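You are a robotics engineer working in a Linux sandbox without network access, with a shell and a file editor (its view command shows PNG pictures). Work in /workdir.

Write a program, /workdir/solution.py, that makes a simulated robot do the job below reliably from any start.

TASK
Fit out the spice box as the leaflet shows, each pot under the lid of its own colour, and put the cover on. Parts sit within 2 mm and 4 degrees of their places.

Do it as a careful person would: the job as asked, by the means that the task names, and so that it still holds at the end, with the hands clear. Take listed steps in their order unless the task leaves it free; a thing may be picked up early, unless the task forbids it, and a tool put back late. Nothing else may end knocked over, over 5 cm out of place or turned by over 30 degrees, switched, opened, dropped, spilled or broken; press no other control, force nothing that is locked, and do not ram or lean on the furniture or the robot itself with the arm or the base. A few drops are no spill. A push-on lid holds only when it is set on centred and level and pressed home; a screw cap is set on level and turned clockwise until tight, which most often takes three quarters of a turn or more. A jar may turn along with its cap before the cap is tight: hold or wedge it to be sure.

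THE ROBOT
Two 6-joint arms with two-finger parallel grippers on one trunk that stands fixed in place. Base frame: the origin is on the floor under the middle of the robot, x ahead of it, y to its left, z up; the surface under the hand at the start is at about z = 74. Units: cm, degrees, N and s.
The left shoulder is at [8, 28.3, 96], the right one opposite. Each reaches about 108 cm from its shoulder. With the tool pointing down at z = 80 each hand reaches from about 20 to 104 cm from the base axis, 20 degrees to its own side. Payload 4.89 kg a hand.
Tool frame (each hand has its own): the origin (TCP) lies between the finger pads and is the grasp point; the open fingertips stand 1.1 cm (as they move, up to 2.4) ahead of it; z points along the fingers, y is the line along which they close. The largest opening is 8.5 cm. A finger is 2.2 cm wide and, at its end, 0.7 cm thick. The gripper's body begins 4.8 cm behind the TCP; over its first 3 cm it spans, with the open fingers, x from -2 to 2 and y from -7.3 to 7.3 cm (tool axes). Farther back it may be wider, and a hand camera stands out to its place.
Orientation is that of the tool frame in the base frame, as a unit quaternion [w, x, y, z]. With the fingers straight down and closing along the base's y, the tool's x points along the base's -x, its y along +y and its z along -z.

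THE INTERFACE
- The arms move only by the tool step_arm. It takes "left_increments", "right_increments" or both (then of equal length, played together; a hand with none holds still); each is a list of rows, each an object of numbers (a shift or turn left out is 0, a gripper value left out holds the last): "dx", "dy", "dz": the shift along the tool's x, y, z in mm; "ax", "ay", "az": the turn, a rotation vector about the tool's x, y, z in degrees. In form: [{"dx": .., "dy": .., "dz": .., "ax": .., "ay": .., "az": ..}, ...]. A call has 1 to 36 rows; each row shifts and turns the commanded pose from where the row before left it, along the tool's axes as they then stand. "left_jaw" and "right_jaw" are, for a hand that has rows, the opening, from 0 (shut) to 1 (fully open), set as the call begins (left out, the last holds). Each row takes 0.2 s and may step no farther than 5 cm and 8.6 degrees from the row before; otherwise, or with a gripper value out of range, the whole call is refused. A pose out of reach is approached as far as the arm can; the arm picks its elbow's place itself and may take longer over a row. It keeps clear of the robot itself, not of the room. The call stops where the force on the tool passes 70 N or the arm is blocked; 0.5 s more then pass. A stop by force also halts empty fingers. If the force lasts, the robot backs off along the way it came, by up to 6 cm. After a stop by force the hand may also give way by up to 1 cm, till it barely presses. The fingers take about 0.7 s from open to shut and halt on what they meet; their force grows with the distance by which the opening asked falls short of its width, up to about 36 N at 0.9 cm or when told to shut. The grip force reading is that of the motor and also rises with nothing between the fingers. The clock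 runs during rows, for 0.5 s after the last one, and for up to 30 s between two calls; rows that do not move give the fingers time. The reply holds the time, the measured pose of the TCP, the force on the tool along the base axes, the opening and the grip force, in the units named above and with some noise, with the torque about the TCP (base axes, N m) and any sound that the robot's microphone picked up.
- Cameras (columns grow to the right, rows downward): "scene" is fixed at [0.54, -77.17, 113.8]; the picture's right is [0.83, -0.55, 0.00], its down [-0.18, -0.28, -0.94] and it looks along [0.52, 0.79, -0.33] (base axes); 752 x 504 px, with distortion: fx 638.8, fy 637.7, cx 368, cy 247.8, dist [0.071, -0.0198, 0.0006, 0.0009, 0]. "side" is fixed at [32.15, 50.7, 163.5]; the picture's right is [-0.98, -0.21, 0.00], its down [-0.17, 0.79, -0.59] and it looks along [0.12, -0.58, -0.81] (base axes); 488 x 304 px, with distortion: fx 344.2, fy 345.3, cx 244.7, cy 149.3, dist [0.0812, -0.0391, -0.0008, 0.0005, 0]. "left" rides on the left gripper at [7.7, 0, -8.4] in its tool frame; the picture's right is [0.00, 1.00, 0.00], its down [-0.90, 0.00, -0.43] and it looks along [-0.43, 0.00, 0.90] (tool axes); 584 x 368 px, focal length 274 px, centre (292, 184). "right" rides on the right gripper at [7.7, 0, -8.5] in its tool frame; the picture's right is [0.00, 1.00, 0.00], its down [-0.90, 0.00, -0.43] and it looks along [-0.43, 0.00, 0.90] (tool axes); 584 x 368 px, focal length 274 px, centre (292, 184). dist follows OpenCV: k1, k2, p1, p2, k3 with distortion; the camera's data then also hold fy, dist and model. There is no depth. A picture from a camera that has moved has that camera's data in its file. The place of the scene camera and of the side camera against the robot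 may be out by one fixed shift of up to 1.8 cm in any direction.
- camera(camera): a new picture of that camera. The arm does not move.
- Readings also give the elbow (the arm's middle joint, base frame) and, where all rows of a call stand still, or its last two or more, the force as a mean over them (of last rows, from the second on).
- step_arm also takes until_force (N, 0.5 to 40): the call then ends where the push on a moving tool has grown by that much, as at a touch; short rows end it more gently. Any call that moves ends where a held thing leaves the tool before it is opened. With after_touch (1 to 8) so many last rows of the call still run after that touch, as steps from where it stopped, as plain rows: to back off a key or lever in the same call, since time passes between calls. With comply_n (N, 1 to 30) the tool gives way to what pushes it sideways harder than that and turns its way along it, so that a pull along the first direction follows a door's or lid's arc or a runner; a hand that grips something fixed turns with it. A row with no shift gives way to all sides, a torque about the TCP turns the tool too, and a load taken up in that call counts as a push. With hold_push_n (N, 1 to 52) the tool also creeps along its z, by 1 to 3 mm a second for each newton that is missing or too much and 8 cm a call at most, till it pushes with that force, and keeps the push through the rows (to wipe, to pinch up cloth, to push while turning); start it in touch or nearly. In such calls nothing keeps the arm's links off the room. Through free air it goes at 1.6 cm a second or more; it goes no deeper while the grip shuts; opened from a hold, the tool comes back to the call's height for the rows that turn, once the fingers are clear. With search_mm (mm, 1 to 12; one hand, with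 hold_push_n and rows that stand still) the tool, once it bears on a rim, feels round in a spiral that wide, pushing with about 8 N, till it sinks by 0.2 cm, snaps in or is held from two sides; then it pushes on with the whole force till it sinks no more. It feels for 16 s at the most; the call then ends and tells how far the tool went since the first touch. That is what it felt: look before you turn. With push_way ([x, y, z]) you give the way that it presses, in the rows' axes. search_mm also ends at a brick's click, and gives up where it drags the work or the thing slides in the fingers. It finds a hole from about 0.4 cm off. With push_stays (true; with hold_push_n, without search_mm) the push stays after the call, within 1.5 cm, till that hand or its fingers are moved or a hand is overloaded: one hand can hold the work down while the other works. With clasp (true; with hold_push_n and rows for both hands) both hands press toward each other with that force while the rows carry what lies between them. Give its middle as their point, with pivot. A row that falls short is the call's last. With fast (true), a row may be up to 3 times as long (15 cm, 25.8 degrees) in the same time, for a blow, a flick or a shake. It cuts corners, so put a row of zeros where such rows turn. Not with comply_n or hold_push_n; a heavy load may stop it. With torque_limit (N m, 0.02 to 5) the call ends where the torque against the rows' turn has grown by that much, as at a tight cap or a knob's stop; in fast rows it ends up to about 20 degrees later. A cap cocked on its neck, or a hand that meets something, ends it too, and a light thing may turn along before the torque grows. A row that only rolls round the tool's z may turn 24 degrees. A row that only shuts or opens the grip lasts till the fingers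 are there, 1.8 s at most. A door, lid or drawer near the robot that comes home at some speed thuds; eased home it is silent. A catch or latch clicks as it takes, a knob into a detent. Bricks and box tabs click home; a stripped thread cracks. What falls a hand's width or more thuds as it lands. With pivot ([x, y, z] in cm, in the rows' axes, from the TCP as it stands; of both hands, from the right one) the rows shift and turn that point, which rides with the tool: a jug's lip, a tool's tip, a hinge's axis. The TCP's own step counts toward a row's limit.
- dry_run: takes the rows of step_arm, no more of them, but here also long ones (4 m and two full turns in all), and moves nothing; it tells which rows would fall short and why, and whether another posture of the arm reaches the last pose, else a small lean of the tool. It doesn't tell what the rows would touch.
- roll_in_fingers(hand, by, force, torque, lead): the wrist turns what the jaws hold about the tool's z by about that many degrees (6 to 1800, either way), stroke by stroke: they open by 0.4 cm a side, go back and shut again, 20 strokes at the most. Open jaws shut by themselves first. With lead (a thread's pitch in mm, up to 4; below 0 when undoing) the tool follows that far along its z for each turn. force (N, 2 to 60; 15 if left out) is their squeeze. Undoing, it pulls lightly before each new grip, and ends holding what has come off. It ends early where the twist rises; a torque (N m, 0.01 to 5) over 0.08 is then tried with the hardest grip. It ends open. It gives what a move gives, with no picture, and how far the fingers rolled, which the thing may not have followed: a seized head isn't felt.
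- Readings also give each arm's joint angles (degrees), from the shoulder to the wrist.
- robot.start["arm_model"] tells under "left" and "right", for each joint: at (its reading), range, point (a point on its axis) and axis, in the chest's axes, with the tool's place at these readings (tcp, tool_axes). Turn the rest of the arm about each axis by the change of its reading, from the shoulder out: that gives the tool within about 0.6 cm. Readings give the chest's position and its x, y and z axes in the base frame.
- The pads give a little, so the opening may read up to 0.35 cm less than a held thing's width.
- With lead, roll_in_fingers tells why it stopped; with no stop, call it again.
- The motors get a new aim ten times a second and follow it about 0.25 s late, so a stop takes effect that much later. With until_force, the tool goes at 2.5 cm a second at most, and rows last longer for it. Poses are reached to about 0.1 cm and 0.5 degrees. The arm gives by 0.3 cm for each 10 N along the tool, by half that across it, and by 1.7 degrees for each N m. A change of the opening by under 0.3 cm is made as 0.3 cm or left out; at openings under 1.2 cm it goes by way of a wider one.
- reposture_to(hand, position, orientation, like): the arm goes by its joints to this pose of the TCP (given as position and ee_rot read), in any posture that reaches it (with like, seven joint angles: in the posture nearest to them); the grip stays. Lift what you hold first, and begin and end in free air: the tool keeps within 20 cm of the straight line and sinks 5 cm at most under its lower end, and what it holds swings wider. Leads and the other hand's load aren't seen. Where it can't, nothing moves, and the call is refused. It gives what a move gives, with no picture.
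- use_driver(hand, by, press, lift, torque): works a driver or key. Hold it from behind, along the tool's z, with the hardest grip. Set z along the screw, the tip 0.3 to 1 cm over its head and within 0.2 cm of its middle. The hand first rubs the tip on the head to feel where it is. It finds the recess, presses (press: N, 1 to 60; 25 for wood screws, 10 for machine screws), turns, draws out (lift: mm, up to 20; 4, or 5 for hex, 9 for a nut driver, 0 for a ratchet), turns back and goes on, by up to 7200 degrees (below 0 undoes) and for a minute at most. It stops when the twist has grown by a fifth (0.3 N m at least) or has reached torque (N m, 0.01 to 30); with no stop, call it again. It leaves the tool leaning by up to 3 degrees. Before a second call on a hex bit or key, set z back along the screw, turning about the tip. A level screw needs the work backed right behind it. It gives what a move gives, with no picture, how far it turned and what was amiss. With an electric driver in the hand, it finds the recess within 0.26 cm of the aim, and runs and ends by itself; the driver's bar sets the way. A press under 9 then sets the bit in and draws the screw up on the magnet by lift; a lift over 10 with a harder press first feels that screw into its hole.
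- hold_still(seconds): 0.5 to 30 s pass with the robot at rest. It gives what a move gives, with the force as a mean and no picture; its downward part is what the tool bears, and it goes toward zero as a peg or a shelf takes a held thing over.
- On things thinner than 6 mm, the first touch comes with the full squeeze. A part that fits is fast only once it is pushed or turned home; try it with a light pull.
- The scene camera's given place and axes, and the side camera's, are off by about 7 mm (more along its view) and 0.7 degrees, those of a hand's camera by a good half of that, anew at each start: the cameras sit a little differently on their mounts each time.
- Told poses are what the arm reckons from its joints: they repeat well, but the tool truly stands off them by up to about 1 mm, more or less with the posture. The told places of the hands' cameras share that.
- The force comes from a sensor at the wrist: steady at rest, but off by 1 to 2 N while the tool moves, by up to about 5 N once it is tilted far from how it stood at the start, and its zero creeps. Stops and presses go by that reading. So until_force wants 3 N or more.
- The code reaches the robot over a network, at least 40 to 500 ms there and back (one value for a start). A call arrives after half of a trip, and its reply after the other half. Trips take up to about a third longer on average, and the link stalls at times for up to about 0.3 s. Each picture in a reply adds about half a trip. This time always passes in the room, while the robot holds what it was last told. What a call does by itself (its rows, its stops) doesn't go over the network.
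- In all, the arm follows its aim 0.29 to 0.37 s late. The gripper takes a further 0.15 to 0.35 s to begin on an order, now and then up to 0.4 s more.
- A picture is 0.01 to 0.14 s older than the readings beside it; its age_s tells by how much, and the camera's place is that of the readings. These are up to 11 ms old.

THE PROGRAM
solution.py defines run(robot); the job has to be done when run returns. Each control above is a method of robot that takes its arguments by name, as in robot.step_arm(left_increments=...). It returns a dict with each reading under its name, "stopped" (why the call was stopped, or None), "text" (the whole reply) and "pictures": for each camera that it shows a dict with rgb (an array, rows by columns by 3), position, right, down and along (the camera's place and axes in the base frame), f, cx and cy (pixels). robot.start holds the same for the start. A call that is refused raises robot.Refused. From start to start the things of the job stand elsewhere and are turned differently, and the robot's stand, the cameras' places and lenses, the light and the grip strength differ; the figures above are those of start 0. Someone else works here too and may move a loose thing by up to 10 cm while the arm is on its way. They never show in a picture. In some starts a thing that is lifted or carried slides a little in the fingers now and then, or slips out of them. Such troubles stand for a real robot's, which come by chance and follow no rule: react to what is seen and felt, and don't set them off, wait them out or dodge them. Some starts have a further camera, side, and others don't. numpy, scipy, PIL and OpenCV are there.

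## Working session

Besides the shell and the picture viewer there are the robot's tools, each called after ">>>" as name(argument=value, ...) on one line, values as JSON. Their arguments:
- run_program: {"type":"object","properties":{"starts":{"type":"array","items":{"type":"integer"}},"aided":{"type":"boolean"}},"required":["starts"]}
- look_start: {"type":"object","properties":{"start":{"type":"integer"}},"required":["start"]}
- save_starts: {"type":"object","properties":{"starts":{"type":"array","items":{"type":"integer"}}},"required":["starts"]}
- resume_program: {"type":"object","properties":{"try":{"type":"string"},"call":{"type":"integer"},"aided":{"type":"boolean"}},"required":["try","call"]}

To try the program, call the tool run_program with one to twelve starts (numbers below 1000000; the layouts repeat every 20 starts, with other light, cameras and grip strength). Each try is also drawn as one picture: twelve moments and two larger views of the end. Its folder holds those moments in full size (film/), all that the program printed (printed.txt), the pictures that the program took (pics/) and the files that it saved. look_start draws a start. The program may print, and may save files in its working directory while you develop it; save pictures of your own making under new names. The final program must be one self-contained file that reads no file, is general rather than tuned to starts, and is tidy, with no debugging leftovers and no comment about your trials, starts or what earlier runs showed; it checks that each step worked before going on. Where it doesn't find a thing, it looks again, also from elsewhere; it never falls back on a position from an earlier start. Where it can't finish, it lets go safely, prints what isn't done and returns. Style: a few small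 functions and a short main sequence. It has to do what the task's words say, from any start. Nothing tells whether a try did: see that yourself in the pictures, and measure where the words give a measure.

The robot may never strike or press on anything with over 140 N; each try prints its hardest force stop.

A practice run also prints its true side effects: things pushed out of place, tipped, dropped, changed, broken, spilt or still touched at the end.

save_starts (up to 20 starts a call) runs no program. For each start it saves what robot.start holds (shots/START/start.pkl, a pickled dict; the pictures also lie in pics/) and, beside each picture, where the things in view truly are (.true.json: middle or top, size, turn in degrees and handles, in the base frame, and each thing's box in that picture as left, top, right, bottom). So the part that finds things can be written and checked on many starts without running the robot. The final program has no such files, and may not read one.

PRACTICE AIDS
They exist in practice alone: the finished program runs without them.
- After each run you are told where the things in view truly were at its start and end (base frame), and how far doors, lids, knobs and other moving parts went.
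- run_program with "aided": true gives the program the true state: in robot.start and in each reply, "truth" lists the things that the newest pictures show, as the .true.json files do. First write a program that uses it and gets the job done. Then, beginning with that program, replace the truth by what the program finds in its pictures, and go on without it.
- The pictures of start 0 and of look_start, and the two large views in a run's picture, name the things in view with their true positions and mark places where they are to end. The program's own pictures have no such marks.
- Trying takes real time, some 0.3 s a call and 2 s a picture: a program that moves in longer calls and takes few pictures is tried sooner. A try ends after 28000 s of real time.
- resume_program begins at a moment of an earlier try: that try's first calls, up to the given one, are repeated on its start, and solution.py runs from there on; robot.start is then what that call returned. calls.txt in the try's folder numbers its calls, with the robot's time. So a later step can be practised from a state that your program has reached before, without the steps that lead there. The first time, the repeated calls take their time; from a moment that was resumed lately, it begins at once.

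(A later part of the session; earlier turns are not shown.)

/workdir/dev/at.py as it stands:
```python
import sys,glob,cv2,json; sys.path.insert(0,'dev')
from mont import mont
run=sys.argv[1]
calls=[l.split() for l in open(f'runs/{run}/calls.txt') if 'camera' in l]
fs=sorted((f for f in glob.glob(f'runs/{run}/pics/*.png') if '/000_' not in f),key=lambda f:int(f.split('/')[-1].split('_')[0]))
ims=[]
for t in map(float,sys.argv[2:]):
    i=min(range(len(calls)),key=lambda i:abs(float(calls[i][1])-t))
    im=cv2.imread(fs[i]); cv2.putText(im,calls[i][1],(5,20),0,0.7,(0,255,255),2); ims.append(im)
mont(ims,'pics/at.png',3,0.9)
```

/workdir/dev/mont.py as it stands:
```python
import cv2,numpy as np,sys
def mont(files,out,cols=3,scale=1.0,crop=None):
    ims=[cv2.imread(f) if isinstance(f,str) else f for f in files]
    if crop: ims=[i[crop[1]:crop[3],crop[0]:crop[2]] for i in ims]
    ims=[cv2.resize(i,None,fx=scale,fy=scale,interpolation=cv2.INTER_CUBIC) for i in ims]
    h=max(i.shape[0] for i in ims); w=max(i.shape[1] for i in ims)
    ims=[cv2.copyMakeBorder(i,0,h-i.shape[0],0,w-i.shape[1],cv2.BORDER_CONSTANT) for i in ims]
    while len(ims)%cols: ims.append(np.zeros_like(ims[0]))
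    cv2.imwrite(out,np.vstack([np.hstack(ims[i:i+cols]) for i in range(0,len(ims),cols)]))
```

View /workdir/runs/035_start123/film.png

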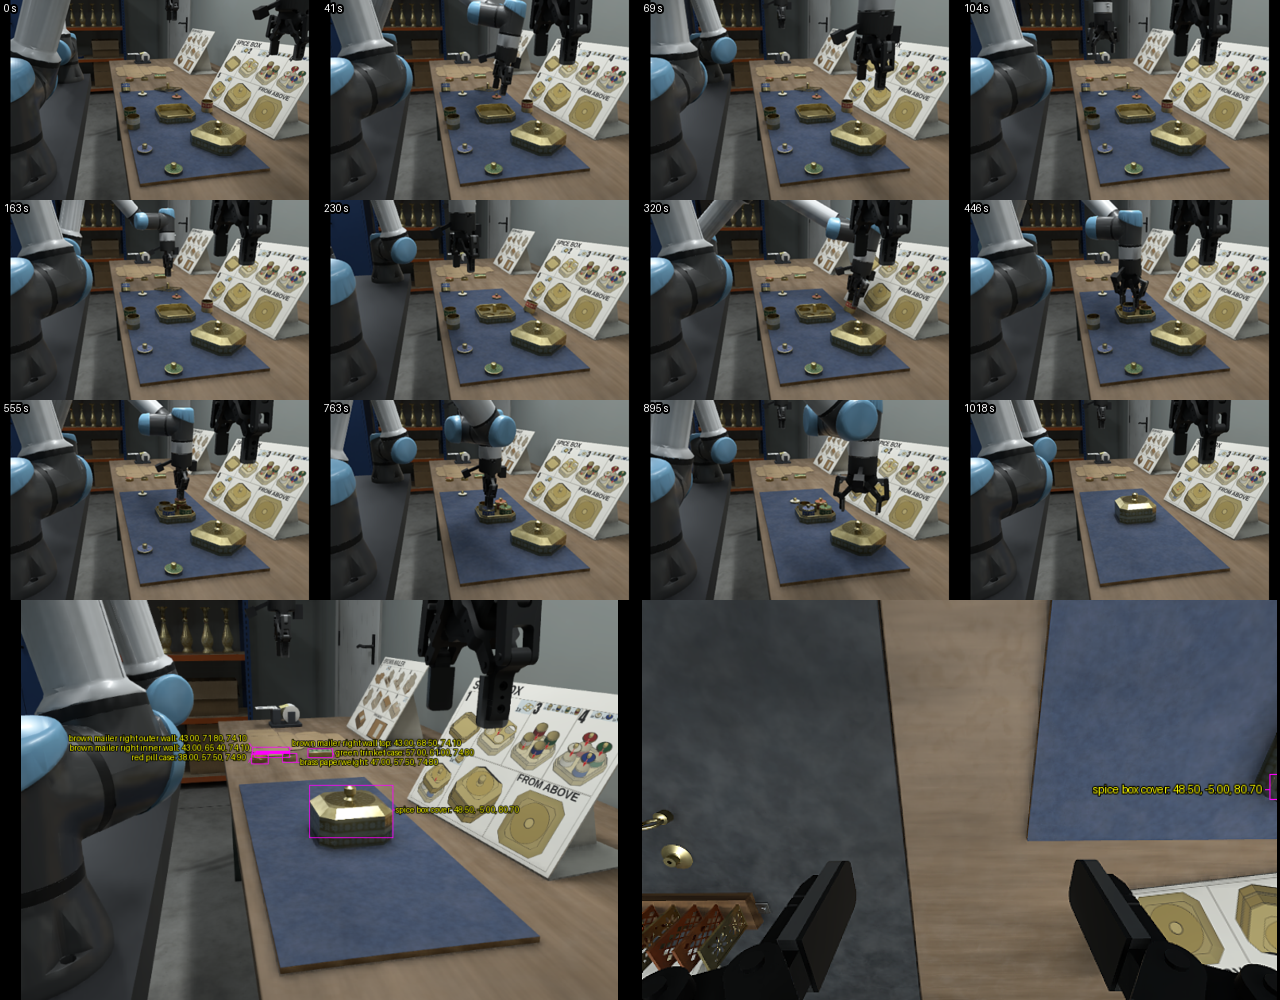

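```bash
cd /workdir; python3 - <<'E'
for r in ('035_start118','035_start125'):
    L=[l.split() for l in open(f'runs/{r}/calls.txt')]
    s=''.join({'step_arm':'s','camera':'C','dry_run':'d','hold_still':'h'}.get(l[3],'?') for l in L)
    print(r); 
    import re
    for m in re.finditer(r'(sh?C){6}',s): print('  survey at call',m.start()+1,L[m.start()][1], s[max(0,m.start()-25):m.start()], [l[1] for l in L[max(0,m.start()-25):m.start()] if l[3]=='camera'])
E
```

```text
035_start118
  survey at call 2 3.3 s []
  survey at call 17 30.4 ssCsCsCsCsCsCsCs ['3.5', '7.1', '9.2', '11.7', '14.4', '16.7', '22.0']
  survey at call 32 56.3 CsCsCsCsCssCsCsCsCsCsCsCs ['9.2', '11.7', '14.4', '16.7', '22.0', '30.6', '33.8', '36.0', '38.5', '41.2', '43.5', '48.8']
  survey at call 45 77.2 CsCsCsCsCsCssCsCsCsCsCsCs ['33.8', '36.0', '38.5', '41.2', '43.5', '48.8', '56.5', '58.7', '61.2', '63.5', '66.5', '71.2']
  survey at call 193 402.7 sssCssssssCsCsCsCdsCsssss ['352.7', '367.5', '372.2', '377.0', '381.7', '385.3']
  survey at call 206 423.6 sCsCdsCssssssCsCsCsCsCsCs ['377.0', '381.7', '385.3', '402.9', '405.1', '407.6', '409.9', '412.9', '417.5']
035_start125
  survey at call 2 5.1 s []
  survey at call 17 30.1 ssCsCsCsCsCsCsCs ['5.2', '8.5', '10.6', '13.0', '15.6', '17.8', '23.0']
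  survey at call 32 55.7 CsCsCsCsCssCsCsCsCsCsCsCs ['10.6', '13.0', '15.6', '17.8', '23.0', '30.2', '33.7', '35.9', '38.3', '40.9', '43.1', '48.3']
  survey at call 45 76.9 CsCsCsCsCsCssCsCsCsCsCsCs ['33.7', '35.9', '38.3', '40.9', '43.1', '48.3', '55.9', '58.1', '60.4', '62.6', '65.7', '70.3']
  survey at call 196 410.7 ssCssssssCsCssCsCdsCsssss ['361.1', '374.4', '378.6', '386.7', '391.3', '394.8']
  survey at call 209 431.2 sCsCdsCssssssCsCsCsCsCsCs ['386.7', '391.3', '394.8', '410.9', '413.0', '415.5', '417.7', '420.6', '425.2']
```

```bash
cd /workdir; python3 dev/at.py 035_start118 377 381.7 385.3 402.9 405.1 412.9; cp pics/at.png pics/miss118.png; python3 dev/at.py 035_start125 386.7 391.3 394.8 410.9 413 420.6; cp pics/at.png pics/miss125.png; sed -n 184,194p runs/035_start118/calls.txt; sed -n 187,197p runs/035_start125/calls.txt; grep -l "fingers missed" runs/*/printed.txt runs/*/notes.txt | cut -d/ -f2 | sort -u | tr '\n' ' '
```

```text
184 381.7 s camera
185 382.1 s dry_run
186 385.1 s step_arm
187 385.3 s camera
188 388.4 s step_arm
189 391.0 s step_arm
190 393.1 s step_arm
191 395.1 s step_arm
192 398.9 s step_arm
193 402.7 s step_arm
194 402.9 s camera
187 391.3 s camera
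188 391.7 s dry_run
189 394.7 s step_arm
190 394.8 s camera
191 397.8 s step_arm
192 400.5 s step_arm
193 402.6 s step_arm
194 404.6 s step_arm
195 408.0 s step_arm
196 410.7 s step_arm
197 410.9 s camera
014_start36 015_start35 016_start31 020_start47 024_start64 025_start80 029_start84 030_start97 033_start109 035_start118 035_start125 
```

View /workdir/pics/miss118.png

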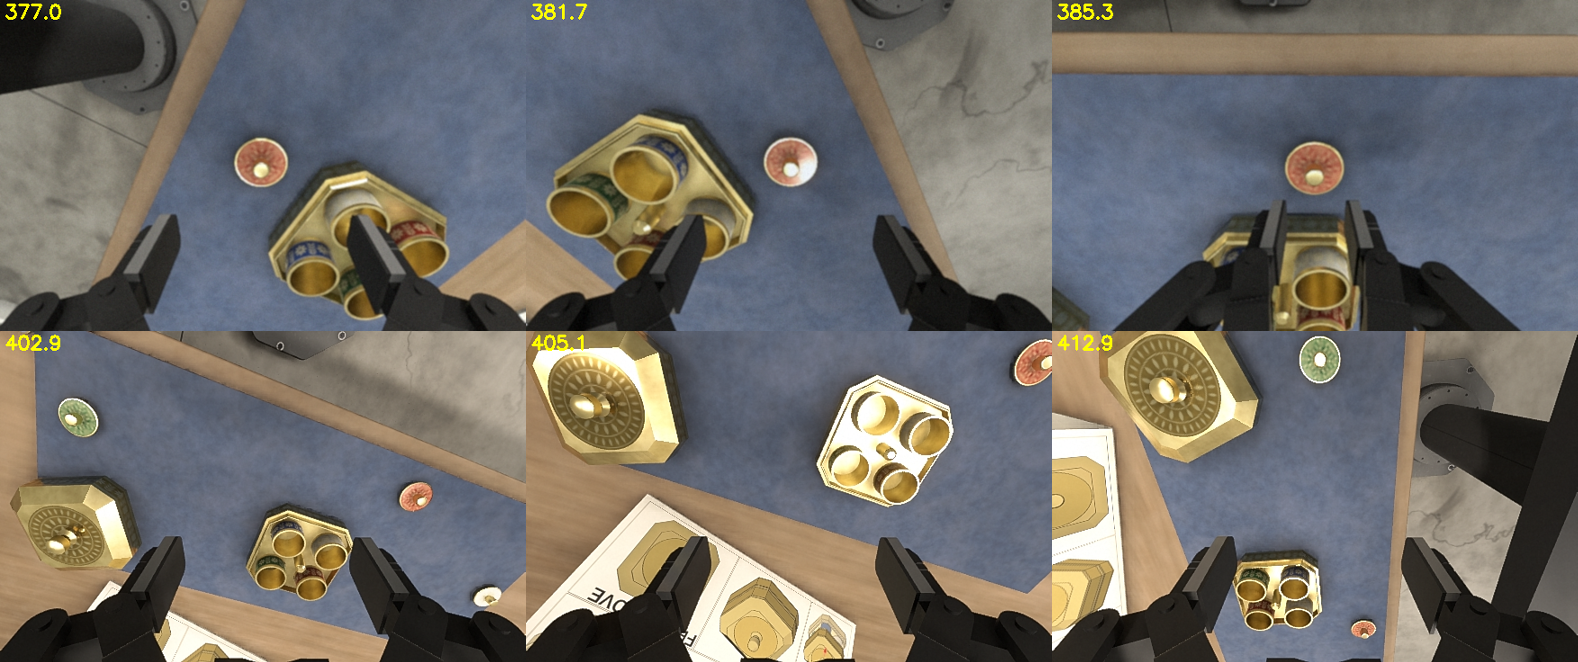

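View /workdir/pics/miss125.png

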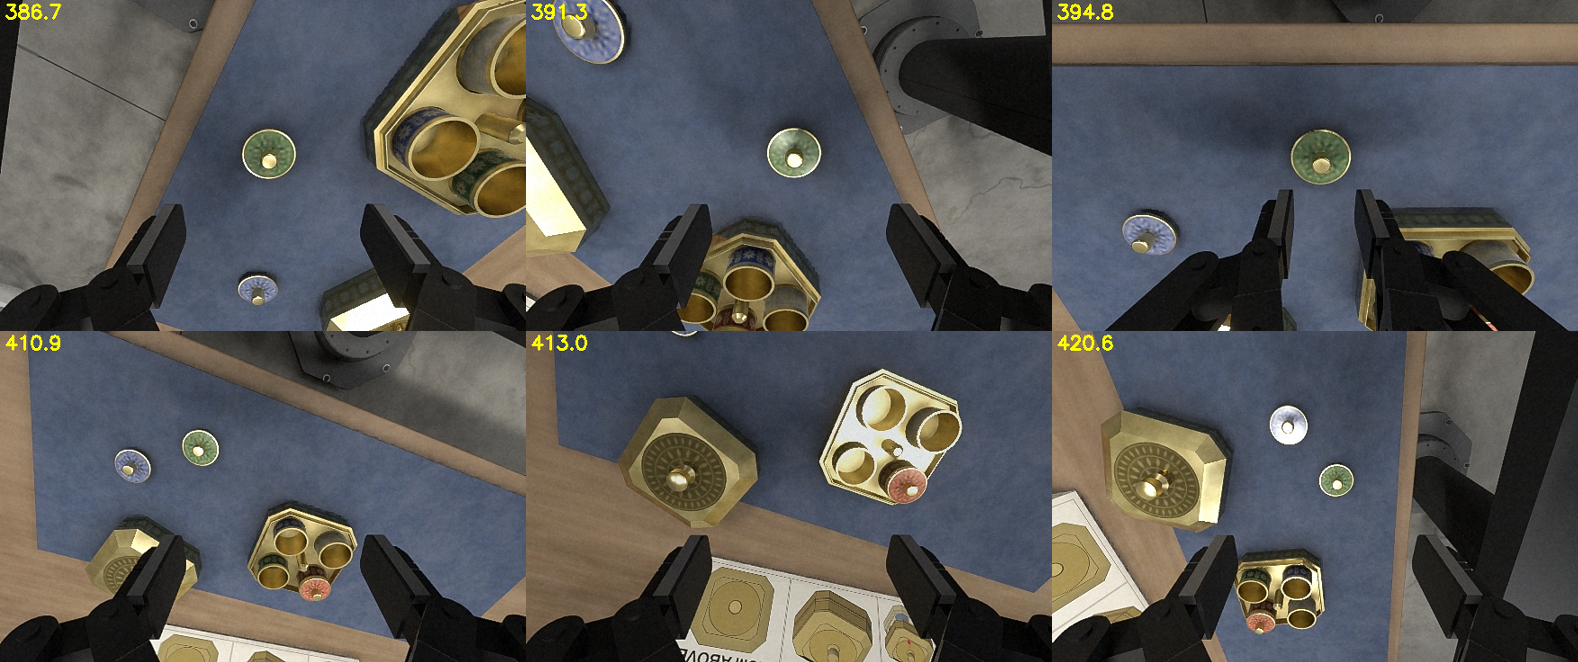

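>>> run_program(starts=[128,129,130,131,132,133,134,135,136,137])

```text
start 128: the program ran to its end; ended at 777 s after 390 calls; force stops 0; side effects: none; picture: runs/036_start128/film.png
truly, at the start (base frame, cm): well plate middle [49.3, 36.5, 76.5], turned -17.0 degrees; red spice pot middle [29.6, -18.8, 76.8], turned 66.0 degrees; red pot lid middle [31.5, 27.5, 76.0], turned 156.0 degrees; green spice pot middle [44.9, -18.3, 77.0], turned 86.0 degrees; green pot lid middle [31.5, -33.2, 76.0], turned 0.0 degrees; blue spice pot middle [31.1, 16.0, 77.0], turned -77.0 degrees; blue pot lid middle [43.4, -36.6, 76.0], turned 77.0 degrees; white spice pot middle [61.7, 4.7, 77.0], turned -165.0 degrees; white pot lid middle [35.1, 3.4, 76.0], turned -151.0 degrees; spice box cover middle [58.9, -21.3, 78.4], turned 73.0 degrees; spice box base middle [48.5, 0.0, 76.4], turned -90.0 degrees; blue felt board middle [46.5, 0.0, 74.4], turned -90.0 degrees; spice box leaflet middle [83.6, -1.2, 87.3], turned -91.0 degrees
truly, at the end (base frame, cm): well plate middle [48.5, 0.0, 78.2], turned 0.0 degrees; red spice pot middle [51.6, 3.1, 77.4], turned 108.0 degrees; red pot lid middle [51.6, 3.1, 80.0], turned 151.0 degrees; green spice pot middle [51.6, -3.1, 77.4], turned 52.0 degrees; green pot lid middle [51.6, -3.1, 80.0], turned 0.0 degrees; blue spice pot middle [45.5, -3.0, 77.4], turned -33.0 degrees; blue pot lid middle [45.5, -3.0, 80.0], turned 76.0 degrees; white spice pot middle [45.3, 3.1, 77.4], turned 149.0 degrees; white pot lid middle [45.3, 3.1, 80.0], turned -152.0 degrees; spice box cover middle [48.5, 0.0, 80.7], turned 90.0 degrees; brass paperweight middle [47.0, 62.5, 74.8], turned 100.0 degrees; red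 pill case middle [38.0, 62.5, 74.9], turned 90.0 degrees; green trinket case middle [57.0, 66.0, 74.8], turned -96.0 degrees; brown mailer right inner wall middle [43.0, 70.3, 74.1], turned to 0.0 degrees (shut 90.0, open 0.0); brown mailer right wall top middle [43.0, 73.5, 74.1], turned to 0.0 degrees (shut 90.0, open 0.0); brown mailer right outer wall middle [43.0, 76.7, 74.1], turned to -0.0 degrees (shut 90.0, open 0.0)
truly, parts that move: brown mailer right inner wall turns from 90 (shut) to 0 (open) degrees: 0 at the start, 0 to 0 on the way, 0 at the end; brown mailer right wall top turns from 90 (shut) to 0 (open) degrees: 0 at the start, 0 to 0 on the way, 0 at the end; brown mailer right outer wall turns from 90 (shut) to 0 (open) degrees: -0 at the start, -0 to -0 on the way, -0 at the end
the right hand was held up: stopped in row 7 (right hand): the held thing left the tool; the commanded pose is now the measured one; looking again
the right hand was held up: stopped in row 4 (right hand): the held thing left the tool; the commanded pose is now the measured one; looking again
The spice box is fitted out and covered.

start 129: the program ran to its end; ended at 666 s after 337 calls; force stops 0; side effects: none; picture: runs/036_start129/film.png
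truly, at the start (base frame, cm): well plate middle [65.2, 28.5, 76.5], turned -167.0 degrees; red spice pot middle [65.6, -18.4, 77.0], turned 81.0 degrees; red pot lid middle [54.1, 26.6, 76.0], turned 107.0 degrees; green spice pot middle [53.7, 6.5, 77.0], turned 110.0 degrees; green pot lid middle [36.7, -41.2, 76.0], turned 134.0 degrees; blue spice pot middle [39.6, -13.4, 77.0], turned -102.0 degrees; blue pot lid middle [42.1, -0.8, 76.0], turned -39.0 degrees; white spice pot middle [63.4, 6.4, 77.0], turned 25.0 degrees; white pot lid middle [37.1, 9.0, 76.0], turned -163.0 degrees; spice box cover middle [55.0, -36.9, 78.4], turned 19.0 degrees; spice box base middle [53.5, -5.0, 76.4], turned -90.0 degrees; blue felt board middle [51.5, -5.0, 74.4], turned -90.0 degrees; spice box leaflet middle [84.6, -16.0, 87.3], turned -105.0 degrees; brass paperweight middle [52.0, 57.5, 74.8], turned 100.0 degrees; green trinket case middle [62.0, 61.0, 74.8], turned -96.0 degrees
truly, at the end (base frame, cm): well plate middle [53.5, -5.0, 78.2], turned 180.0 degrees; red spice pot middle [56.5, -1.9, 77.4], turned 125.0 degrees; red pot lid middle [56.5, -1.9, 80.0], turned 106.0 degrees; green spice pot middle [56.6, -8.1, 77.4], turned 124.0 degrees; green pot lid middle [56.6, -8.2, 80.0], turned 133.0 degrees; blue spice pot middle [50.5, -8.1, 77.4], turned -57.0 degrees; blue pot lid middle [50.5, -8.1, 80.0], turned -35.0 degrees; white spice pot middle [50.4, -1.9, 77.4], turned -21.0 degrees; white pot lid middle [50.4, -1.9, 80.0], turned -164.0 degrees; spice box cover middle [53.5, -5.0, 80.7], turned 0.0 degrees; red pill case middle [43.0, 57.5, 74.9], turned 90.0 degrees; brass paperweight middle [52.0, 57.5, 74.8], turned 100.0 degrees; brown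 mailer right inner wall middle [48.0, 65.3, 74.1], turned to 0.0 degrees (shut 90.0, open 0.0); green trinket case middle [62.0, 61.0, 74.8], turned -96.0 degrees; brown mailer right outer wall middle [48.0, 71.7, 74.1], turned to -0.0 degrees (shut 90.0, open 0.0); brown mailer right front ear middle [39.6, 72.5, 74.1], turned to -0.0 degrees (shut 90.0, open 0.0)
truly, parts that move: brown mailer right inner wall turns from 90 (shut) to 0 (open) degrees: 0 at the start, 0 to 0 on the way, 0 at the end; brown mailer right outer wall turns from 90 (shut) to 0 (open) degrees: -0 at the start, -0 to -0 on the way, -0 at the end; brown mailer right front ear turns from 90 (shut) to 0 (open) degrees: -0 at the start, -0 to -0 on the way, -0 at the end
the lid has been moved; looking again
The spice box is fitted out and covered.

start 130: the program ran to its end; ended at 834 s after 371 calls; force stops 0; side effects: none; picture: runs/036_start130/film.png
truly, at the start (base frame, cm): well plate middle [53.8, 31.3, 76.5], turned -14.0 degrees; red spice pot middle [39.7, 20.6, 77.0], turned 152.0 degrees; red pot lid middle [60.9, 7.9, 76.0], turned 91.0 degrees; green spice pot middle [32.5, 4.8, 77.0], turned 139.0 degrees; green pot lid middle [59.9, -8.7, 76.0], turned 141.0 degrees; blue spice pot middle [51.2, 19.8, 77.0], turned 176.0 degrees; blue pot lid middle [31.1, -2.4, 76.0], turned 156.0 degrees; white spice pot middle [39.0, -29.3, 77.0], turned 56.0 degrees; white pot lid middle [37.4, 33.6, 76.0], turned 96.0 degrees; spice box cover middle [54.9, -30.9, 78.4], turned -55.0 degrees; spice box base middle [48.5, 0.0, 76.4], turned -90.0 degrees; blue felt board middle [46.5, 0.0, 74.4], turned -90.0 degrees; brass paperweight middle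 [47.0, 62.5, 74.8], turned 100.0 degrees; spice box leaflet middle [81.2, 12.5, 87.3], turned -75.0 degrees; red pill case middle [38.0, 62.5, 74.9], turned 90.0 degrees; green trinket case middle [57.0, 66.0, 74.8], turned -96.0 degrees
truly, at the end (base frame, cm): well plate middle [48.5, 0.0, 78.2], turned 0.0 degrees; red spice pot middle [51.6, 3.1, 77.4], turned -168.0 degrees; red pot lid middle [51.7, 3.1, 80.0], turned 96.0 degrees; green spice pot middle [51.6, -3.0, 77.4], turned 90.0 degrees; green pot lid middle [51.6, -3.0, 80.0], turned 152.0 degrees; blue spice pot middle [45.4, -3.1, 77.4], turned -96.0 degrees; blue pot lid middle [45.4, -3.0, 80.0], turned 156.0 degrees; white spice pot middle [45.4, 3.1, 77.4], turned 12.0 degrees; white pot lid middle [45.3, 3.1, 80.0], turned 98.0 degrees; spice box cover middle [48.5, 0.0, 80.7], turned -90.0 degrees; brass paperweight middle [47.0, 62.5, 74.8], turned 100.0 degrees; green trinket case middle [57.0, 66.0, 74.8], turned -96.0 degrees; brown mailer right back ear middle [51.4, 77.5, 74.1], turned to 0.0 degrees (shut 90.0, open 0.0); brown mailer right lid wing middle [60.0, 78.7, 74.1], turned to 0.0 degrees (shut 90.0, open 0.0)
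truly, parts that move: brown mailer right inner wall turns from 90 (shut) to 0 (open) degrees: 0 at the start, 0 to 0 on the way, 0 at the end; brown mailer right wall top turns from 90 (shut) to 0 (open) degrees: 0 at the start, 0 to 0 on the way, 0 at the end; brown mailer right outer wall turns from 90 (shut) to 0 (open) degrees: -0 at the start, -0 to -0 on the way, -0 at the end; brown mailer right back ear turns from 90 (shut) to 0 (open) degrees: 0 at the start, 0 to 0 on the way, 0 at the end; brown mailer right lid wing turns from 90 (shut) to 0 (open) degrees: 0 at the start, 0 to 0 on the way, 0 at the end
the pot is not where it was; looking again
the right hand was held up: stopped in row 5 (right hand): the held thing left the tool; the commanded pose is now the measured one; looking again
The spice box is fitted out and covered.

start 131: the program ran to its end; ended at 686 s after 409 calls; force stops 0; side effects: none; picture: runs/036_start131/film.png
truly, at the start (base frame, cm): well plate middle [59.8, 37.4, 76.5], turned 116.0 degrees; red spice pot middle [61.7, 13.7, 77.0], turned -94.0 degrees; red pot lid middle [31.6, 20.6, 76.0], turned -77.0 degrees; green spice pot middle [58.6, 21.5, 77.0], turned 59.0 degrees; green pot lid middle [43.1, -0.7, 76.0], turned 97.0 degrees; blue spice pot middle [44.1, 26.8, 77.0], turned -38.0 degrees; blue pot lid middle [29.9, -26.0, 75.8], turned -135.0 degrees; white spice pot middle [36.1, 0.1, 77.0], turned -22.0 degrees; white pot lid middle [36.6, 46.5, 76.0], turned -67.0 degrees; spice box cover middle [49.2, -15.5, 78.4], turned 16.0 degrees; spice box leaflet middle [79.4, 11.7, 87.3], turned -90.0 degrees; spice box base middle [48.5, 10.0, 76.4], turned -90.0 degrees; brass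 paperweight middle [47.0, 72.5, 74.8], turned 100.0 degrees; blue felt board middle [46.5, 10.0, 74.4], turned -90.0 degrees; red pill case middle [38.0, 72.5, 74.9], turned 90.0 degrees; green trinket case middle [57.0, 76.0, 74.8], turned -96.0 degrees
truly, at the end (base frame, cm): well plate middle [48.5, 10.0, 78.2], turned 90.0 degrees; red spice pot middle [51.6, 13.1, 77.4], turned -48.0 degrees; red pot lid middle [51.6, 13.1, 80.0], turned -78.0 degrees; green spice pot middle [51.6, 6.9, 77.4], turned 15.0 degrees; green pot lid middle [51.6, 7.0, 80.0], turned 97.0 degrees; blue spice pot middle [45.3, 6.9, 77.4], turned 7.0 degrees; blue pot lid middle [45.3, 6.9, 80.0], turned -154.0 degrees; white spice pot middle [45.4, 13.1, 77.4], turned -65.0 degrees; white pot lid middle [45.4, 13.1, 80.0], turned -67.0 degrees; spice box cover middle [48.5, 10.0, 80.7], turned 0.0 degrees; brass paperweight middle [47.0, 72.5, 74.8], turned 100.0 degrees; red pill case middle [38.0, 72.5, 74.9], turned 90.0 degrees; green trinket case middle [57.0, 76.0, 74.8], turned -96.0 degrees; brown mailer right inner wall middle [43.0, 80.3, 74.1], turned to 0.0 degrees (shut 90.0, open 0.0)
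truly, parts that move: brown mailer right inner wall turns from 90 (shut) to 0 (open) degrees: 0 at the start, 0 to 0 on the way, 0 at the end; brown mailer right wall top turns from 90 (shut) to 0 (open) degrees: 0 at the start, 0 to 0 on the way, 0 at the end
the fingers missed the lid; looking again
The spice box is fitted out and covered.

start 132: the program ran to its end; ended at 568 s after 290 calls; force stops 0; side effects: none; picture: runs/036_start132/film.png
truly, at the start (base frame, cm): well plate middle [71.5, 40.1, 76.5], turned -102.0 degrees; red spice pot middle [48.4, -15.3, 77.0], turned -180.0 degrees; red pot lid middle [57.4, 39.5, 76.0], turned -48.0 degrees; green spice pot middle [43.5, 37.3, 77.0], turned -173.0 degrees; green pot lid middle [55.5, -16.5, 76.0], turned -14.0 degrees; blue spice pot middle [41.4, 6.5, 77.0], turned 2.0 degrees; blue pot lid middle [69.8, -0.6, 76.0], turned -38.0 degrees; white spice pot middle [42.6, 14.4, 77.0], turned 58.0 degrees; white pot lid middle [41.4, 22.4, 76.0], turned -75.0 degrees; spice box cover middle [69.2, -23.2, 78.2], turned 14.0 degrees; spice box base middle [58.5, 10.0, 76.4], turned -90.0 degrees; blue felt board middle [56.5, 10.0, 74.4], turned -90.0 degrees
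truly, at the end (base frame, cm): well plate middle [58.5, 10.0, 78.2], turned -90.0 degrees; red spice pot middle [61.6, 13.2, 77.4], turned -135.0 degrees; red pot lid middle [61.6, 13.1, 80.0], turned -49.0 degrees; green spice pot middle [61.6, 7.0, 77.4], turned 142.0 degrees; green pot lid middle [61.6, 7.0, 80.0], turned -14.0 degrees; blue spice pot middle [55.3, 7.0, 77.4], turned 46.0 degrees; blue pot lid middle [55.3, 7.0, 80.0], turned -38.0 degrees; white spice pot middle [55.3, 13.1, 77.4], turned 11.0 degrees; white pot lid middle [55.3, 13.2, 80.0], turned -76.0 degrees; spice box cover middle [58.5, 10.1, 80.7], turned 0.0 degrees; red pill case middle [48.0, 72.5, 74.9], turned 90.0 degrees; brass paperweight middle [57.0, 72.5, 74.8], turned 100.0 degrees; brown mailer right inner wall middle [53.0, 80.4, 74.1], turned to 0.0 degrees (shut 90.0, open 0.0); green trinket case middle [67.0, 76.0, 74.8], turned -96.0 degrees; brown mailer right wall top middle [53.0, 83.5, 74.1], turned to 0.0 degrees (shut 90.0, open 0.0)
truly, parts that move: brown mailer right inner wall turns from 90 (shut) to 0 (open) degrees: 0 at the start, 0 to 0 on the way, 0 at the end; brown mailer right wall top turns from 90 (shut) to 0 (open) degrees: 0 at the start, 0 to 0 on the way, 0 at the end
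The spice box is fitted out and covered.

start 133: the program ran to its end; ended at 1311 s after 564 calls; force stops 0; side effects: none; picture: runs/036_start133/film.png
truly, at the start (base frame, cm): well plate middle [82.5, 37.5, 76.5], turned -118.0 degrees; red spice pot middle [61.5, 16.8, 77.0], turned -65.0 degrees; red pot lid middle [60.9, 24.1, 76.0], turned 145.0 degrees; green spice pot middle [74.2, 21.7, 77.0], turned 80.0 degrees; green pot lid middle [65.8, -37.6, 75.8], turned 111.0 degrees; blue spice pot middle [59.5, 7.6, 76.7], turned 49.0 degrees; blue pot lid middle [67.0, -1.4, 76.0], turned -154.0 degrees; white spice pot middle [60.7, -29.0, 77.0], turned 132.0 degrees; white pot lid middle [67.0, 39.0, 75.2], turned -145.0 degrees; spice box cover middle [82.7, -30.8, 78.4], turned 104.0 degrees; blue felt board middle [76.5, 0.0, 74.4], turned -90.0 degrees; spice box base middle [78.5, 0.0, 76.4], turned -90.0 degrees; red pill case middle [68.0, 62.5, 74.9], turned 90.0 degrees; brass paperweight middle [77.0, 62.5, 74.8], turned 100.0 degrees
truly, at the end (base frame, cm): well plate middle [78.5, 0.0, 78.2], turned -90.0 degrees; red spice pot middle [81.6, 3.1, 77.4], turned -20.0 degrees; red pot lid middle [81.6, 3.1, 80.0], turned 144.0 degrees; green spice pot middle [81.6, -3.1, 77.4], turned 35.0 degrees; green pot lid middle [81.6, -3.1, 80.0], turned 116.0 degrees; blue spice pot middle [75.4, -3.1, 77.4], turned 91.0 degrees; blue pot lid middle [75.4, -3.1, 80.0], turned -108.0 degrees; white spice pot middle [75.4, 3.1, 77.4], turned 86.0 degrees; white pot lid middle [75.3, 3.1, 80.0], turned -145.0 degrees; spice box cover middle [78.5, 0.0, 80.7], turned 90.0 degrees; red pill case middle [68.0, 62.5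, 74.9], turned 90.0 degrees; brown mailer right front ear middle [64.6, 77.5, 74.1], turned to -0.0 degrees (shut 90.0, open 0.0)
truly, parts that move: brown mailer right front ear turns from 90 (shut) to 0 (open) degrees: -0 at the start, -0 to -0 on the way, -0 at the end; brown mailer right inner wall turns from 90 (shut) to 0 (open) degrees: 0 at the start, 0 to 0 on the way, 0 at the end; brown mailer right wall top turns from 90 (shut) to 0 (open) degrees: 0 at the start, 0 to 0 on the way, 0 at the end; brown mailer right outer wall turns from 90 (shut) to 0 (open) degrees: -0 at the start, -0 to -0 on the way, -0 at the end
the left hand was held up: stopped in row 6 (left hand): the held thing left the tool; the commanded pose is now the measured one; looking again
the right hand was held up: stopped in row 7 (right hand): the held thing left the tool; the commanded pose is now the measured one; looking again
the right hand was held up: stopped in row 8 (right hand): the held thing left the tool; the commanded pose is now the measured one; looking again
a lid is not to be seen; looking again
the lid has to be set down first; looking again
the right hand was held up: stopped in row 7 (right hand): the held thing left the tool; the commanded pose is now the measured one; looking again
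The spice box is fitted out and covered.

start 134: the program ran to its end; ended at 645 s after 303 calls; force stops 0; side effects: none; picture: runs/036_start134/film.png
truly, at the start (base frame, cm): well plate middle [70.7, 35.8, 76.5], turned 69.0 degrees; red spice pot middle [40.7, 11.3, 77.0], turned 65.0 degrees; red pot lid middle [51.8, 43.6, 75.6], turned 149.0 degrees; green spice pot middle [42.0, 27.6, 77.0], turned -21.0 degrees; green pot lid middle [46.1, -32.6, 75.8], turned 49.0 degrees; blue spice pot middle [52.6, 28.6, 77.0], turned 133.0 degrees; blue pot lid middle [44.3, -2.0, 76.0], turned -48.0 degrees; white spice pot middle [67.2, -18.1, 77.0], turned 60.0 degrees; white pot lid middle [66.6, 22.3, 76.0], turned -166.0 degrees; spice box cover middle [60.4, -31.5, 78.4], turned -6.0 degrees; spice box base middle [58.5, 5.0, 76.4], turned -90.0 degrees; blue felt board middle [56.5, 5.0, 74.4], turned -90.0 degrees; brass paperweight middle [57.0, 67.5, 74.8], turned 100.0 degrees; green trinket case middle [67.0, 71.0, 74.8], turned -96.0 degrees; red pill case middle [48.0, 67.5, 74.9], turned 90.0 degrees; spice box leaflet middle [87.7, 2.5, 87.3], turned -83.0 degrees
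truly, at the end (base frame, cm): well plate middle [58.5, 5.0, 78.2], turned 90.0 degrees; red spice pot middle [61.5, 8.0, 77.4], turned 111.0 degrees; red pot lid middle [61.5, 8.0, 80.0], turned -123.0 degrees; green spice pot middle [61.6, 1.9, 77.4], turned -66.0 degrees; green pot lid middle [61.6, 1.9, 80.0], turned 52.0 degrees; blue spice pot middle [55.4, 1.9, 77.4], turned 179.0 degrees; blue pot lid middle [55.4, 1.9, 80.0], turned -49.0 degrees; white spice pot middle [55.4, 8.1, 77.4], turned 15.0 degrees; white pot lid middle [55.4, 8.0, 80.0], turned -166.0 degrees; spice box cover middle [58.5, 5.0, 80.7], turned 0.0 degrees; red pill case middle [48.0, 67.5, 74.9], turned 90.0 degrees; brass paperweight middle [57.0, 67.5, 74.8], turned 100.0 degrees; brown mailer right inner wall middle [53.0, 75.3, 74.1], turned to 0.0 degrees (shut 90.0, open 0.0); green trinket case middle [67.0, 71.0, 74.8], turned -96.0 degrees
truly, parts that move: brown mailer right inner wall turns from 90 (shut) to 0 (open) degrees: 0 at the start, 0 to 0 on the way, 0 at the end
The spice box is fitted out and covered.

start 135: the program ran to its end; ended at 746 s after 345 calls; force stops 0; side effects: none; picture: runs/036_start135/film.png
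truly, at the start (base frame, cm): well plate middle [75.6, 30.6, 76.5], turned 77.0 degrees; red spice pot middle [50.7, -10.8, 77.0], turned -83.0 degrees; red pot lid middle [57.8, 38.6, 75.6], turned -58.0 degrees; green spice pot middle [56.0, 6.3, 77.0], turned 166.0 degrees; green pot lid middle [79.3, -9.4, 76.0], turned -4.0 degrees; blue spice pot middle [51.8, -0.7, 77.0], turned 14.0 degrees; blue pot lid middle [50.9, -34.1, 76.0], turned -87.0 degrees; white spice pot middle [67.9, -19.4, 77.0], turned 67.0 degrees; white pot lid middle [78.6, 15.3, 76.0], turned -56.0 degrees; spice box cover middle [69.8, -35.9, 78.4], turned -85.0 degrees; spice box base middle [68.5, 0.0, 76.4], turned -90.0 degrees; blue felt board middle [66.5, 0.0, 74.4], turned -90.0 degrees; brass paperweight middle [67.0, 62.5, 74.8], turned 100.0 degrees; red pill case middle [58.0, 62.5, 74.9], turned 90.0 degrees; green trinket case middle [77.0, 66.0, 74.8], turned -96.0 degrees
truly, at the end (base frame, cm): well plate middle [68.5, 0.0, 78.2], turned 90.0 degrees; red spice pot middle [71.6, 3.1, 77.4], turned -41.0 degrees; red pot lid middle [71.5, 3.1, 80.0], turned -59.0 degrees; green spice pot middle [71.6, -3.1, 77.4], turned 168.0 degrees; green pot lid middle [71.6, -3.1, 80.0], turned -4.0 degrees; blue spice pot middle [65.4, -3.0, 77.4], turned 59.0 degrees; blue pot lid middle [65.4, -3.0, 80.0], turned -87.0 degrees; white spice pot middle [65.4, 3.1, 77.4], turned 22.0 degrees; white pot lid middle [65.4, 3.1, 80.0], turned -56.0 degrees; spice box cover middle [68.5, 0.0, 80.7], turned -90.0 degrees; red pill case middle [58.0, 62.5, 74.9], turned 90.0 degrees; brown mailer right inner wall middle [63.0, 70.3, 74.1], turned to 0.0 degrees (shut 90.0,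 open 0.0)
truly, parts that move: brown mailer right inner wall turns from 90 (shut) to 0 (open) degrees: 0 at the start, 0 to 0 on the way, 0 at the end; brown mailer right wall top turns from 90 (shut) to 0 (open) degrees: 0 at the start, 0 to 0 on the way, 0 at the end; brown mailer right outer wall turns from 90 (shut) to 0 (open) degrees: -0 at the start, -0 to -0 on the way, -0 at the end
the pot has been moved; looking again
The spice box is fitted out and covered.

start 136: the program ran to its end; ended at 758 s after 382 calls; force stops 0; side effects: none; picture: runs/036_start136/film.png
truly, at the start (base frame, cm): well plate middle [66.7, 26.7, 76.5], turned 35.0 degrees; red spice pot middle [50.1, -27.7, 77.0], turned -75.0 degrees; red pot lid middle [67.6, 7.2, 76.0], turned -135.0 degrees; green spice pot middle [39.5, -5.2, 76.8], turned 136.0 degrees; green pot lid middle [42.2, -14.8, 76.0], turned -161.0 degrees; blue spice pot middle [44.3, 33.0, 76.7], turned -8.0 degrees; blue pot lid middle [64.7, -20.9, 76.0], turned 133.0 degrees; white spice pot middle [58.9, 8.9, 77.0], turned 118.0 degrees; white pot lid middle [52.0, 20.5, 76.0], turned -95.0 degrees; spice box cover middle [59.4, -41.4, 78.4], turned -17.0 degrees; spice box base middle [58.5, -5.0, 76.4], turned -90.0 degrees; spice box leaflet middle [89.8, -14.3, 87.3], turned -76.0 degrees; blue felt board middle [56.5, -5.0, 74.4], turned -90.0 degrees
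truly, at the end (base frame, cm): well plate middle [58.5, -5.0, 78.2], turned 0.0 degrees; red spice pot middle [61.6, -1.9, 77.4], turned -30.0 degrees; red pot lid middle [61.6, -1.9, 80.0], turned -136.0 degrees; green spice pot middle [61.6, -8.1, 77.4], turned 95.0 degrees; green pot lid middle [61.6, -8.1, 80.0], turned -135.0 degrees; blue spice pot middle [55.4, -8.0, 77.4], turned 35.0 degrees; blue pot lid middle [55.4, -8.1, 80.0], turned 172.0 degrees; white spice pot middle [55.4, -1.8, 77.4], turned 71.0 degrees; white pot lid middle [55.4, -1.8, 80.0], turned -96.0 degrees; spice box cover middle [58.5, -5.0, 80.7], turned 0.0 degrees; red pill case middle [48.0, 57.5, 74.9], turned 90.0 degrees; brass paperweight middle [57.0, 57.5, 74.8], turned 100.0 degrees; brown mailer right inner wall middle [53.0, 65.3, 74.1], turned to 0.0 degrees (shut 90.0, open 0.0); brown mailer right wall top middle [53.0, 68.5, 74.1], turned to 0.0 degrees (shut 90.0, open 0.0); brown mailer right front ear middle [44.6, 72.5, 74.1], turned to -0.0 degrees (shut 90.0, open 0.0); brown mailer right outer wall middle [53.0, 71.7, 74.1], turned to -0.0 degrees (shut 90.0, open 0.0)
truly, parts that move: brown mailer right inner wall turns from 90 (shut) to 0 (open) degrees: 0 at the start, 0 to 0 on the way, 0 at the end; brown mailer right wall top turns from 90 (shut) to 0 (open) degrees: 0 at the start, 0 to 0 on the way, 0 at the end; brown mailer right front ear turns from 90 (shut) to 0 (open) degrees: -0 at the start, -0 to -0 on the way, -0 at the end; brown mailer right outer wall turns from 90 (shut) to 0 (open) degrees: -0 at the start, -0 to -0 on the way, -0 at the end
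the right hand was held up: stopped in row 7 (right hand): the held thing left the tool; the commanded pose is now the measured one; looking again
the right hand was held up: stopped in row 5 (right hand): the held thing left the tool; the commanded pose is now the measured one; looking again
The spice box is fitted out and covered.

start 137: the program ran to its end; ended at 577 s after 295 calls; force stops 0; side effects: none; picture: runs/036_start137/film.png
truly, at the start (base frame, cm): well plate middle [75.1, 28.9, 76.5], turned 103.0 degrees; red spice pot middle [57.5, -7.9, 77.0], turned 174.0 degrees; red pot lid middle [60.4, -15.0, 76.0], turned -37.0 degrees; green spice pot middle [61.3, 15.2, 77.0], turned 105.0 degrees; green pot lid middle [83.5, -20.7, 76.0], turned -74.0 degrees; blue spice pot middle [61.9, 0.8, 77.0], turned -107.0 degrees; blue pot lid middle [64.4, -37.0, 76.0], turned 156.0 degrees; white spice pot middle [69.2, 9.8, 77.0], turned -119.0 degrees; white pot lid middle [56.5, 32.9, 75.7], turned 164.0 degrees; spice box cover middle [79.9, -34.6, 78.4], turned -171.0 degrees; spice box base middle [73.5, -5.0, 76.4], turned -90.0 degrees; blue felt board middle [71.5, -5.0, 74.4], turned -90.0 degrees
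truly, at the end (base frame, cm): well plate middle [73.5, -5.0, 78.2], turned 90.0 degrees; red spice pot middle [76.6, -1.9, 77.4], turned -142.0 degrees; red pot lid middle [76.6, -1.9, 80.0], turned -37.0 degrees; green spice pot middle [76.6, -8.1, 77.4], turned 60.0 degrees; green pot lid middle [76.6, -8.1, 80.0], turned -74.0 degrees; blue spice pot middle [70.4, -8.1, 77.4], turned -62.0 degrees; blue pot lid middle [70.4, -8.1, 80.0], turned 156.0 degrees; white spice pot middle [70.3, -1.9, 77.4], turned -164.0 degrees; white pot lid middle [70.3, -2.0, 80.0], turned 88.0 degrees; spice box cover middle [73.5, -5.0, 80.7], turned -179.0 degrees; red pill case middle [63.0, 57.5, 74.9], turned 90.0 degrees; brown mailer right front ear middle [59.6, 72.5, 74.1], turned to -0.0 degrees (shut 90.0, open 0.0); brown mailer right inner wall middle [68.0, 65.3, 74.1], turned to 0.0 degrees (shut 90.0, open 0.0); brass paperweight middle [72.0, 57.5, 74.8], turned 100.0 degrees; brown mailer right wall top middle [68.0, 68.5, 74.1], turned to 0.0 degrees (shut 90.0, open 0.0); brown mailer right outer wall middle [68.0, 71.7, 74.1], turned to -0.0 degrees (shut 90.0, open 0.0)
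truly, parts that move: brown mailer right front ear turns from 90 (shut) to 0 (open) degrees: -0 at the start, -0 to -0 on the way, -0 at the end; brown mailer right inner wall turns from 90 (shut) to 0 (open) degrees: 0 at the start, 0 to 0 on the way, 0 at the end; brown mailer right wall top turns from 90 (shut) to 0 (open) degrees: 0 at the start, 0 to 0 on the way, 0 at the end; brown mailer right outer wall turns from 90 (shut) to 0 (open) degrees: -0 at the start, -0 to -0 on the way, -0 at the end
The spice box is fitted out and covered.
```

```bash
cd /workdir; md5sum solution.py dev/final_v10.py runs/035_start118/solution.py runs/036_start137/solution.py; for k in "left the tool" "fingers missed" "not where it was\|has been moved" "fitted out and covered" "Stopped:"; do echo "$k: $(cat runs/03[56]_*/printed.txt | grep -c "$k") times in $(grep -l "$k" runs/03[56]_*/printed.txt | wc -l) tries"; done
```

```text
eafb31436777d145ed74e90596601e37  solution.py
eafb31436777d145ed74e90596601e37  dev/final_v10.py
eafb31436777d145ed74e90596601e37  runs/035_start118/solution.py
eafb31436777d145ed74e90596601e37  runs/036_start137/solution.py
left the tool: 13 times in 6 tries
fingers missed: 3 times in 3 tries
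not where it was\|has been moved: 4 times in 4 tries
fitted out and covered: 20 times in 20 tries
Stopped:: 0 times in 0 tries
```

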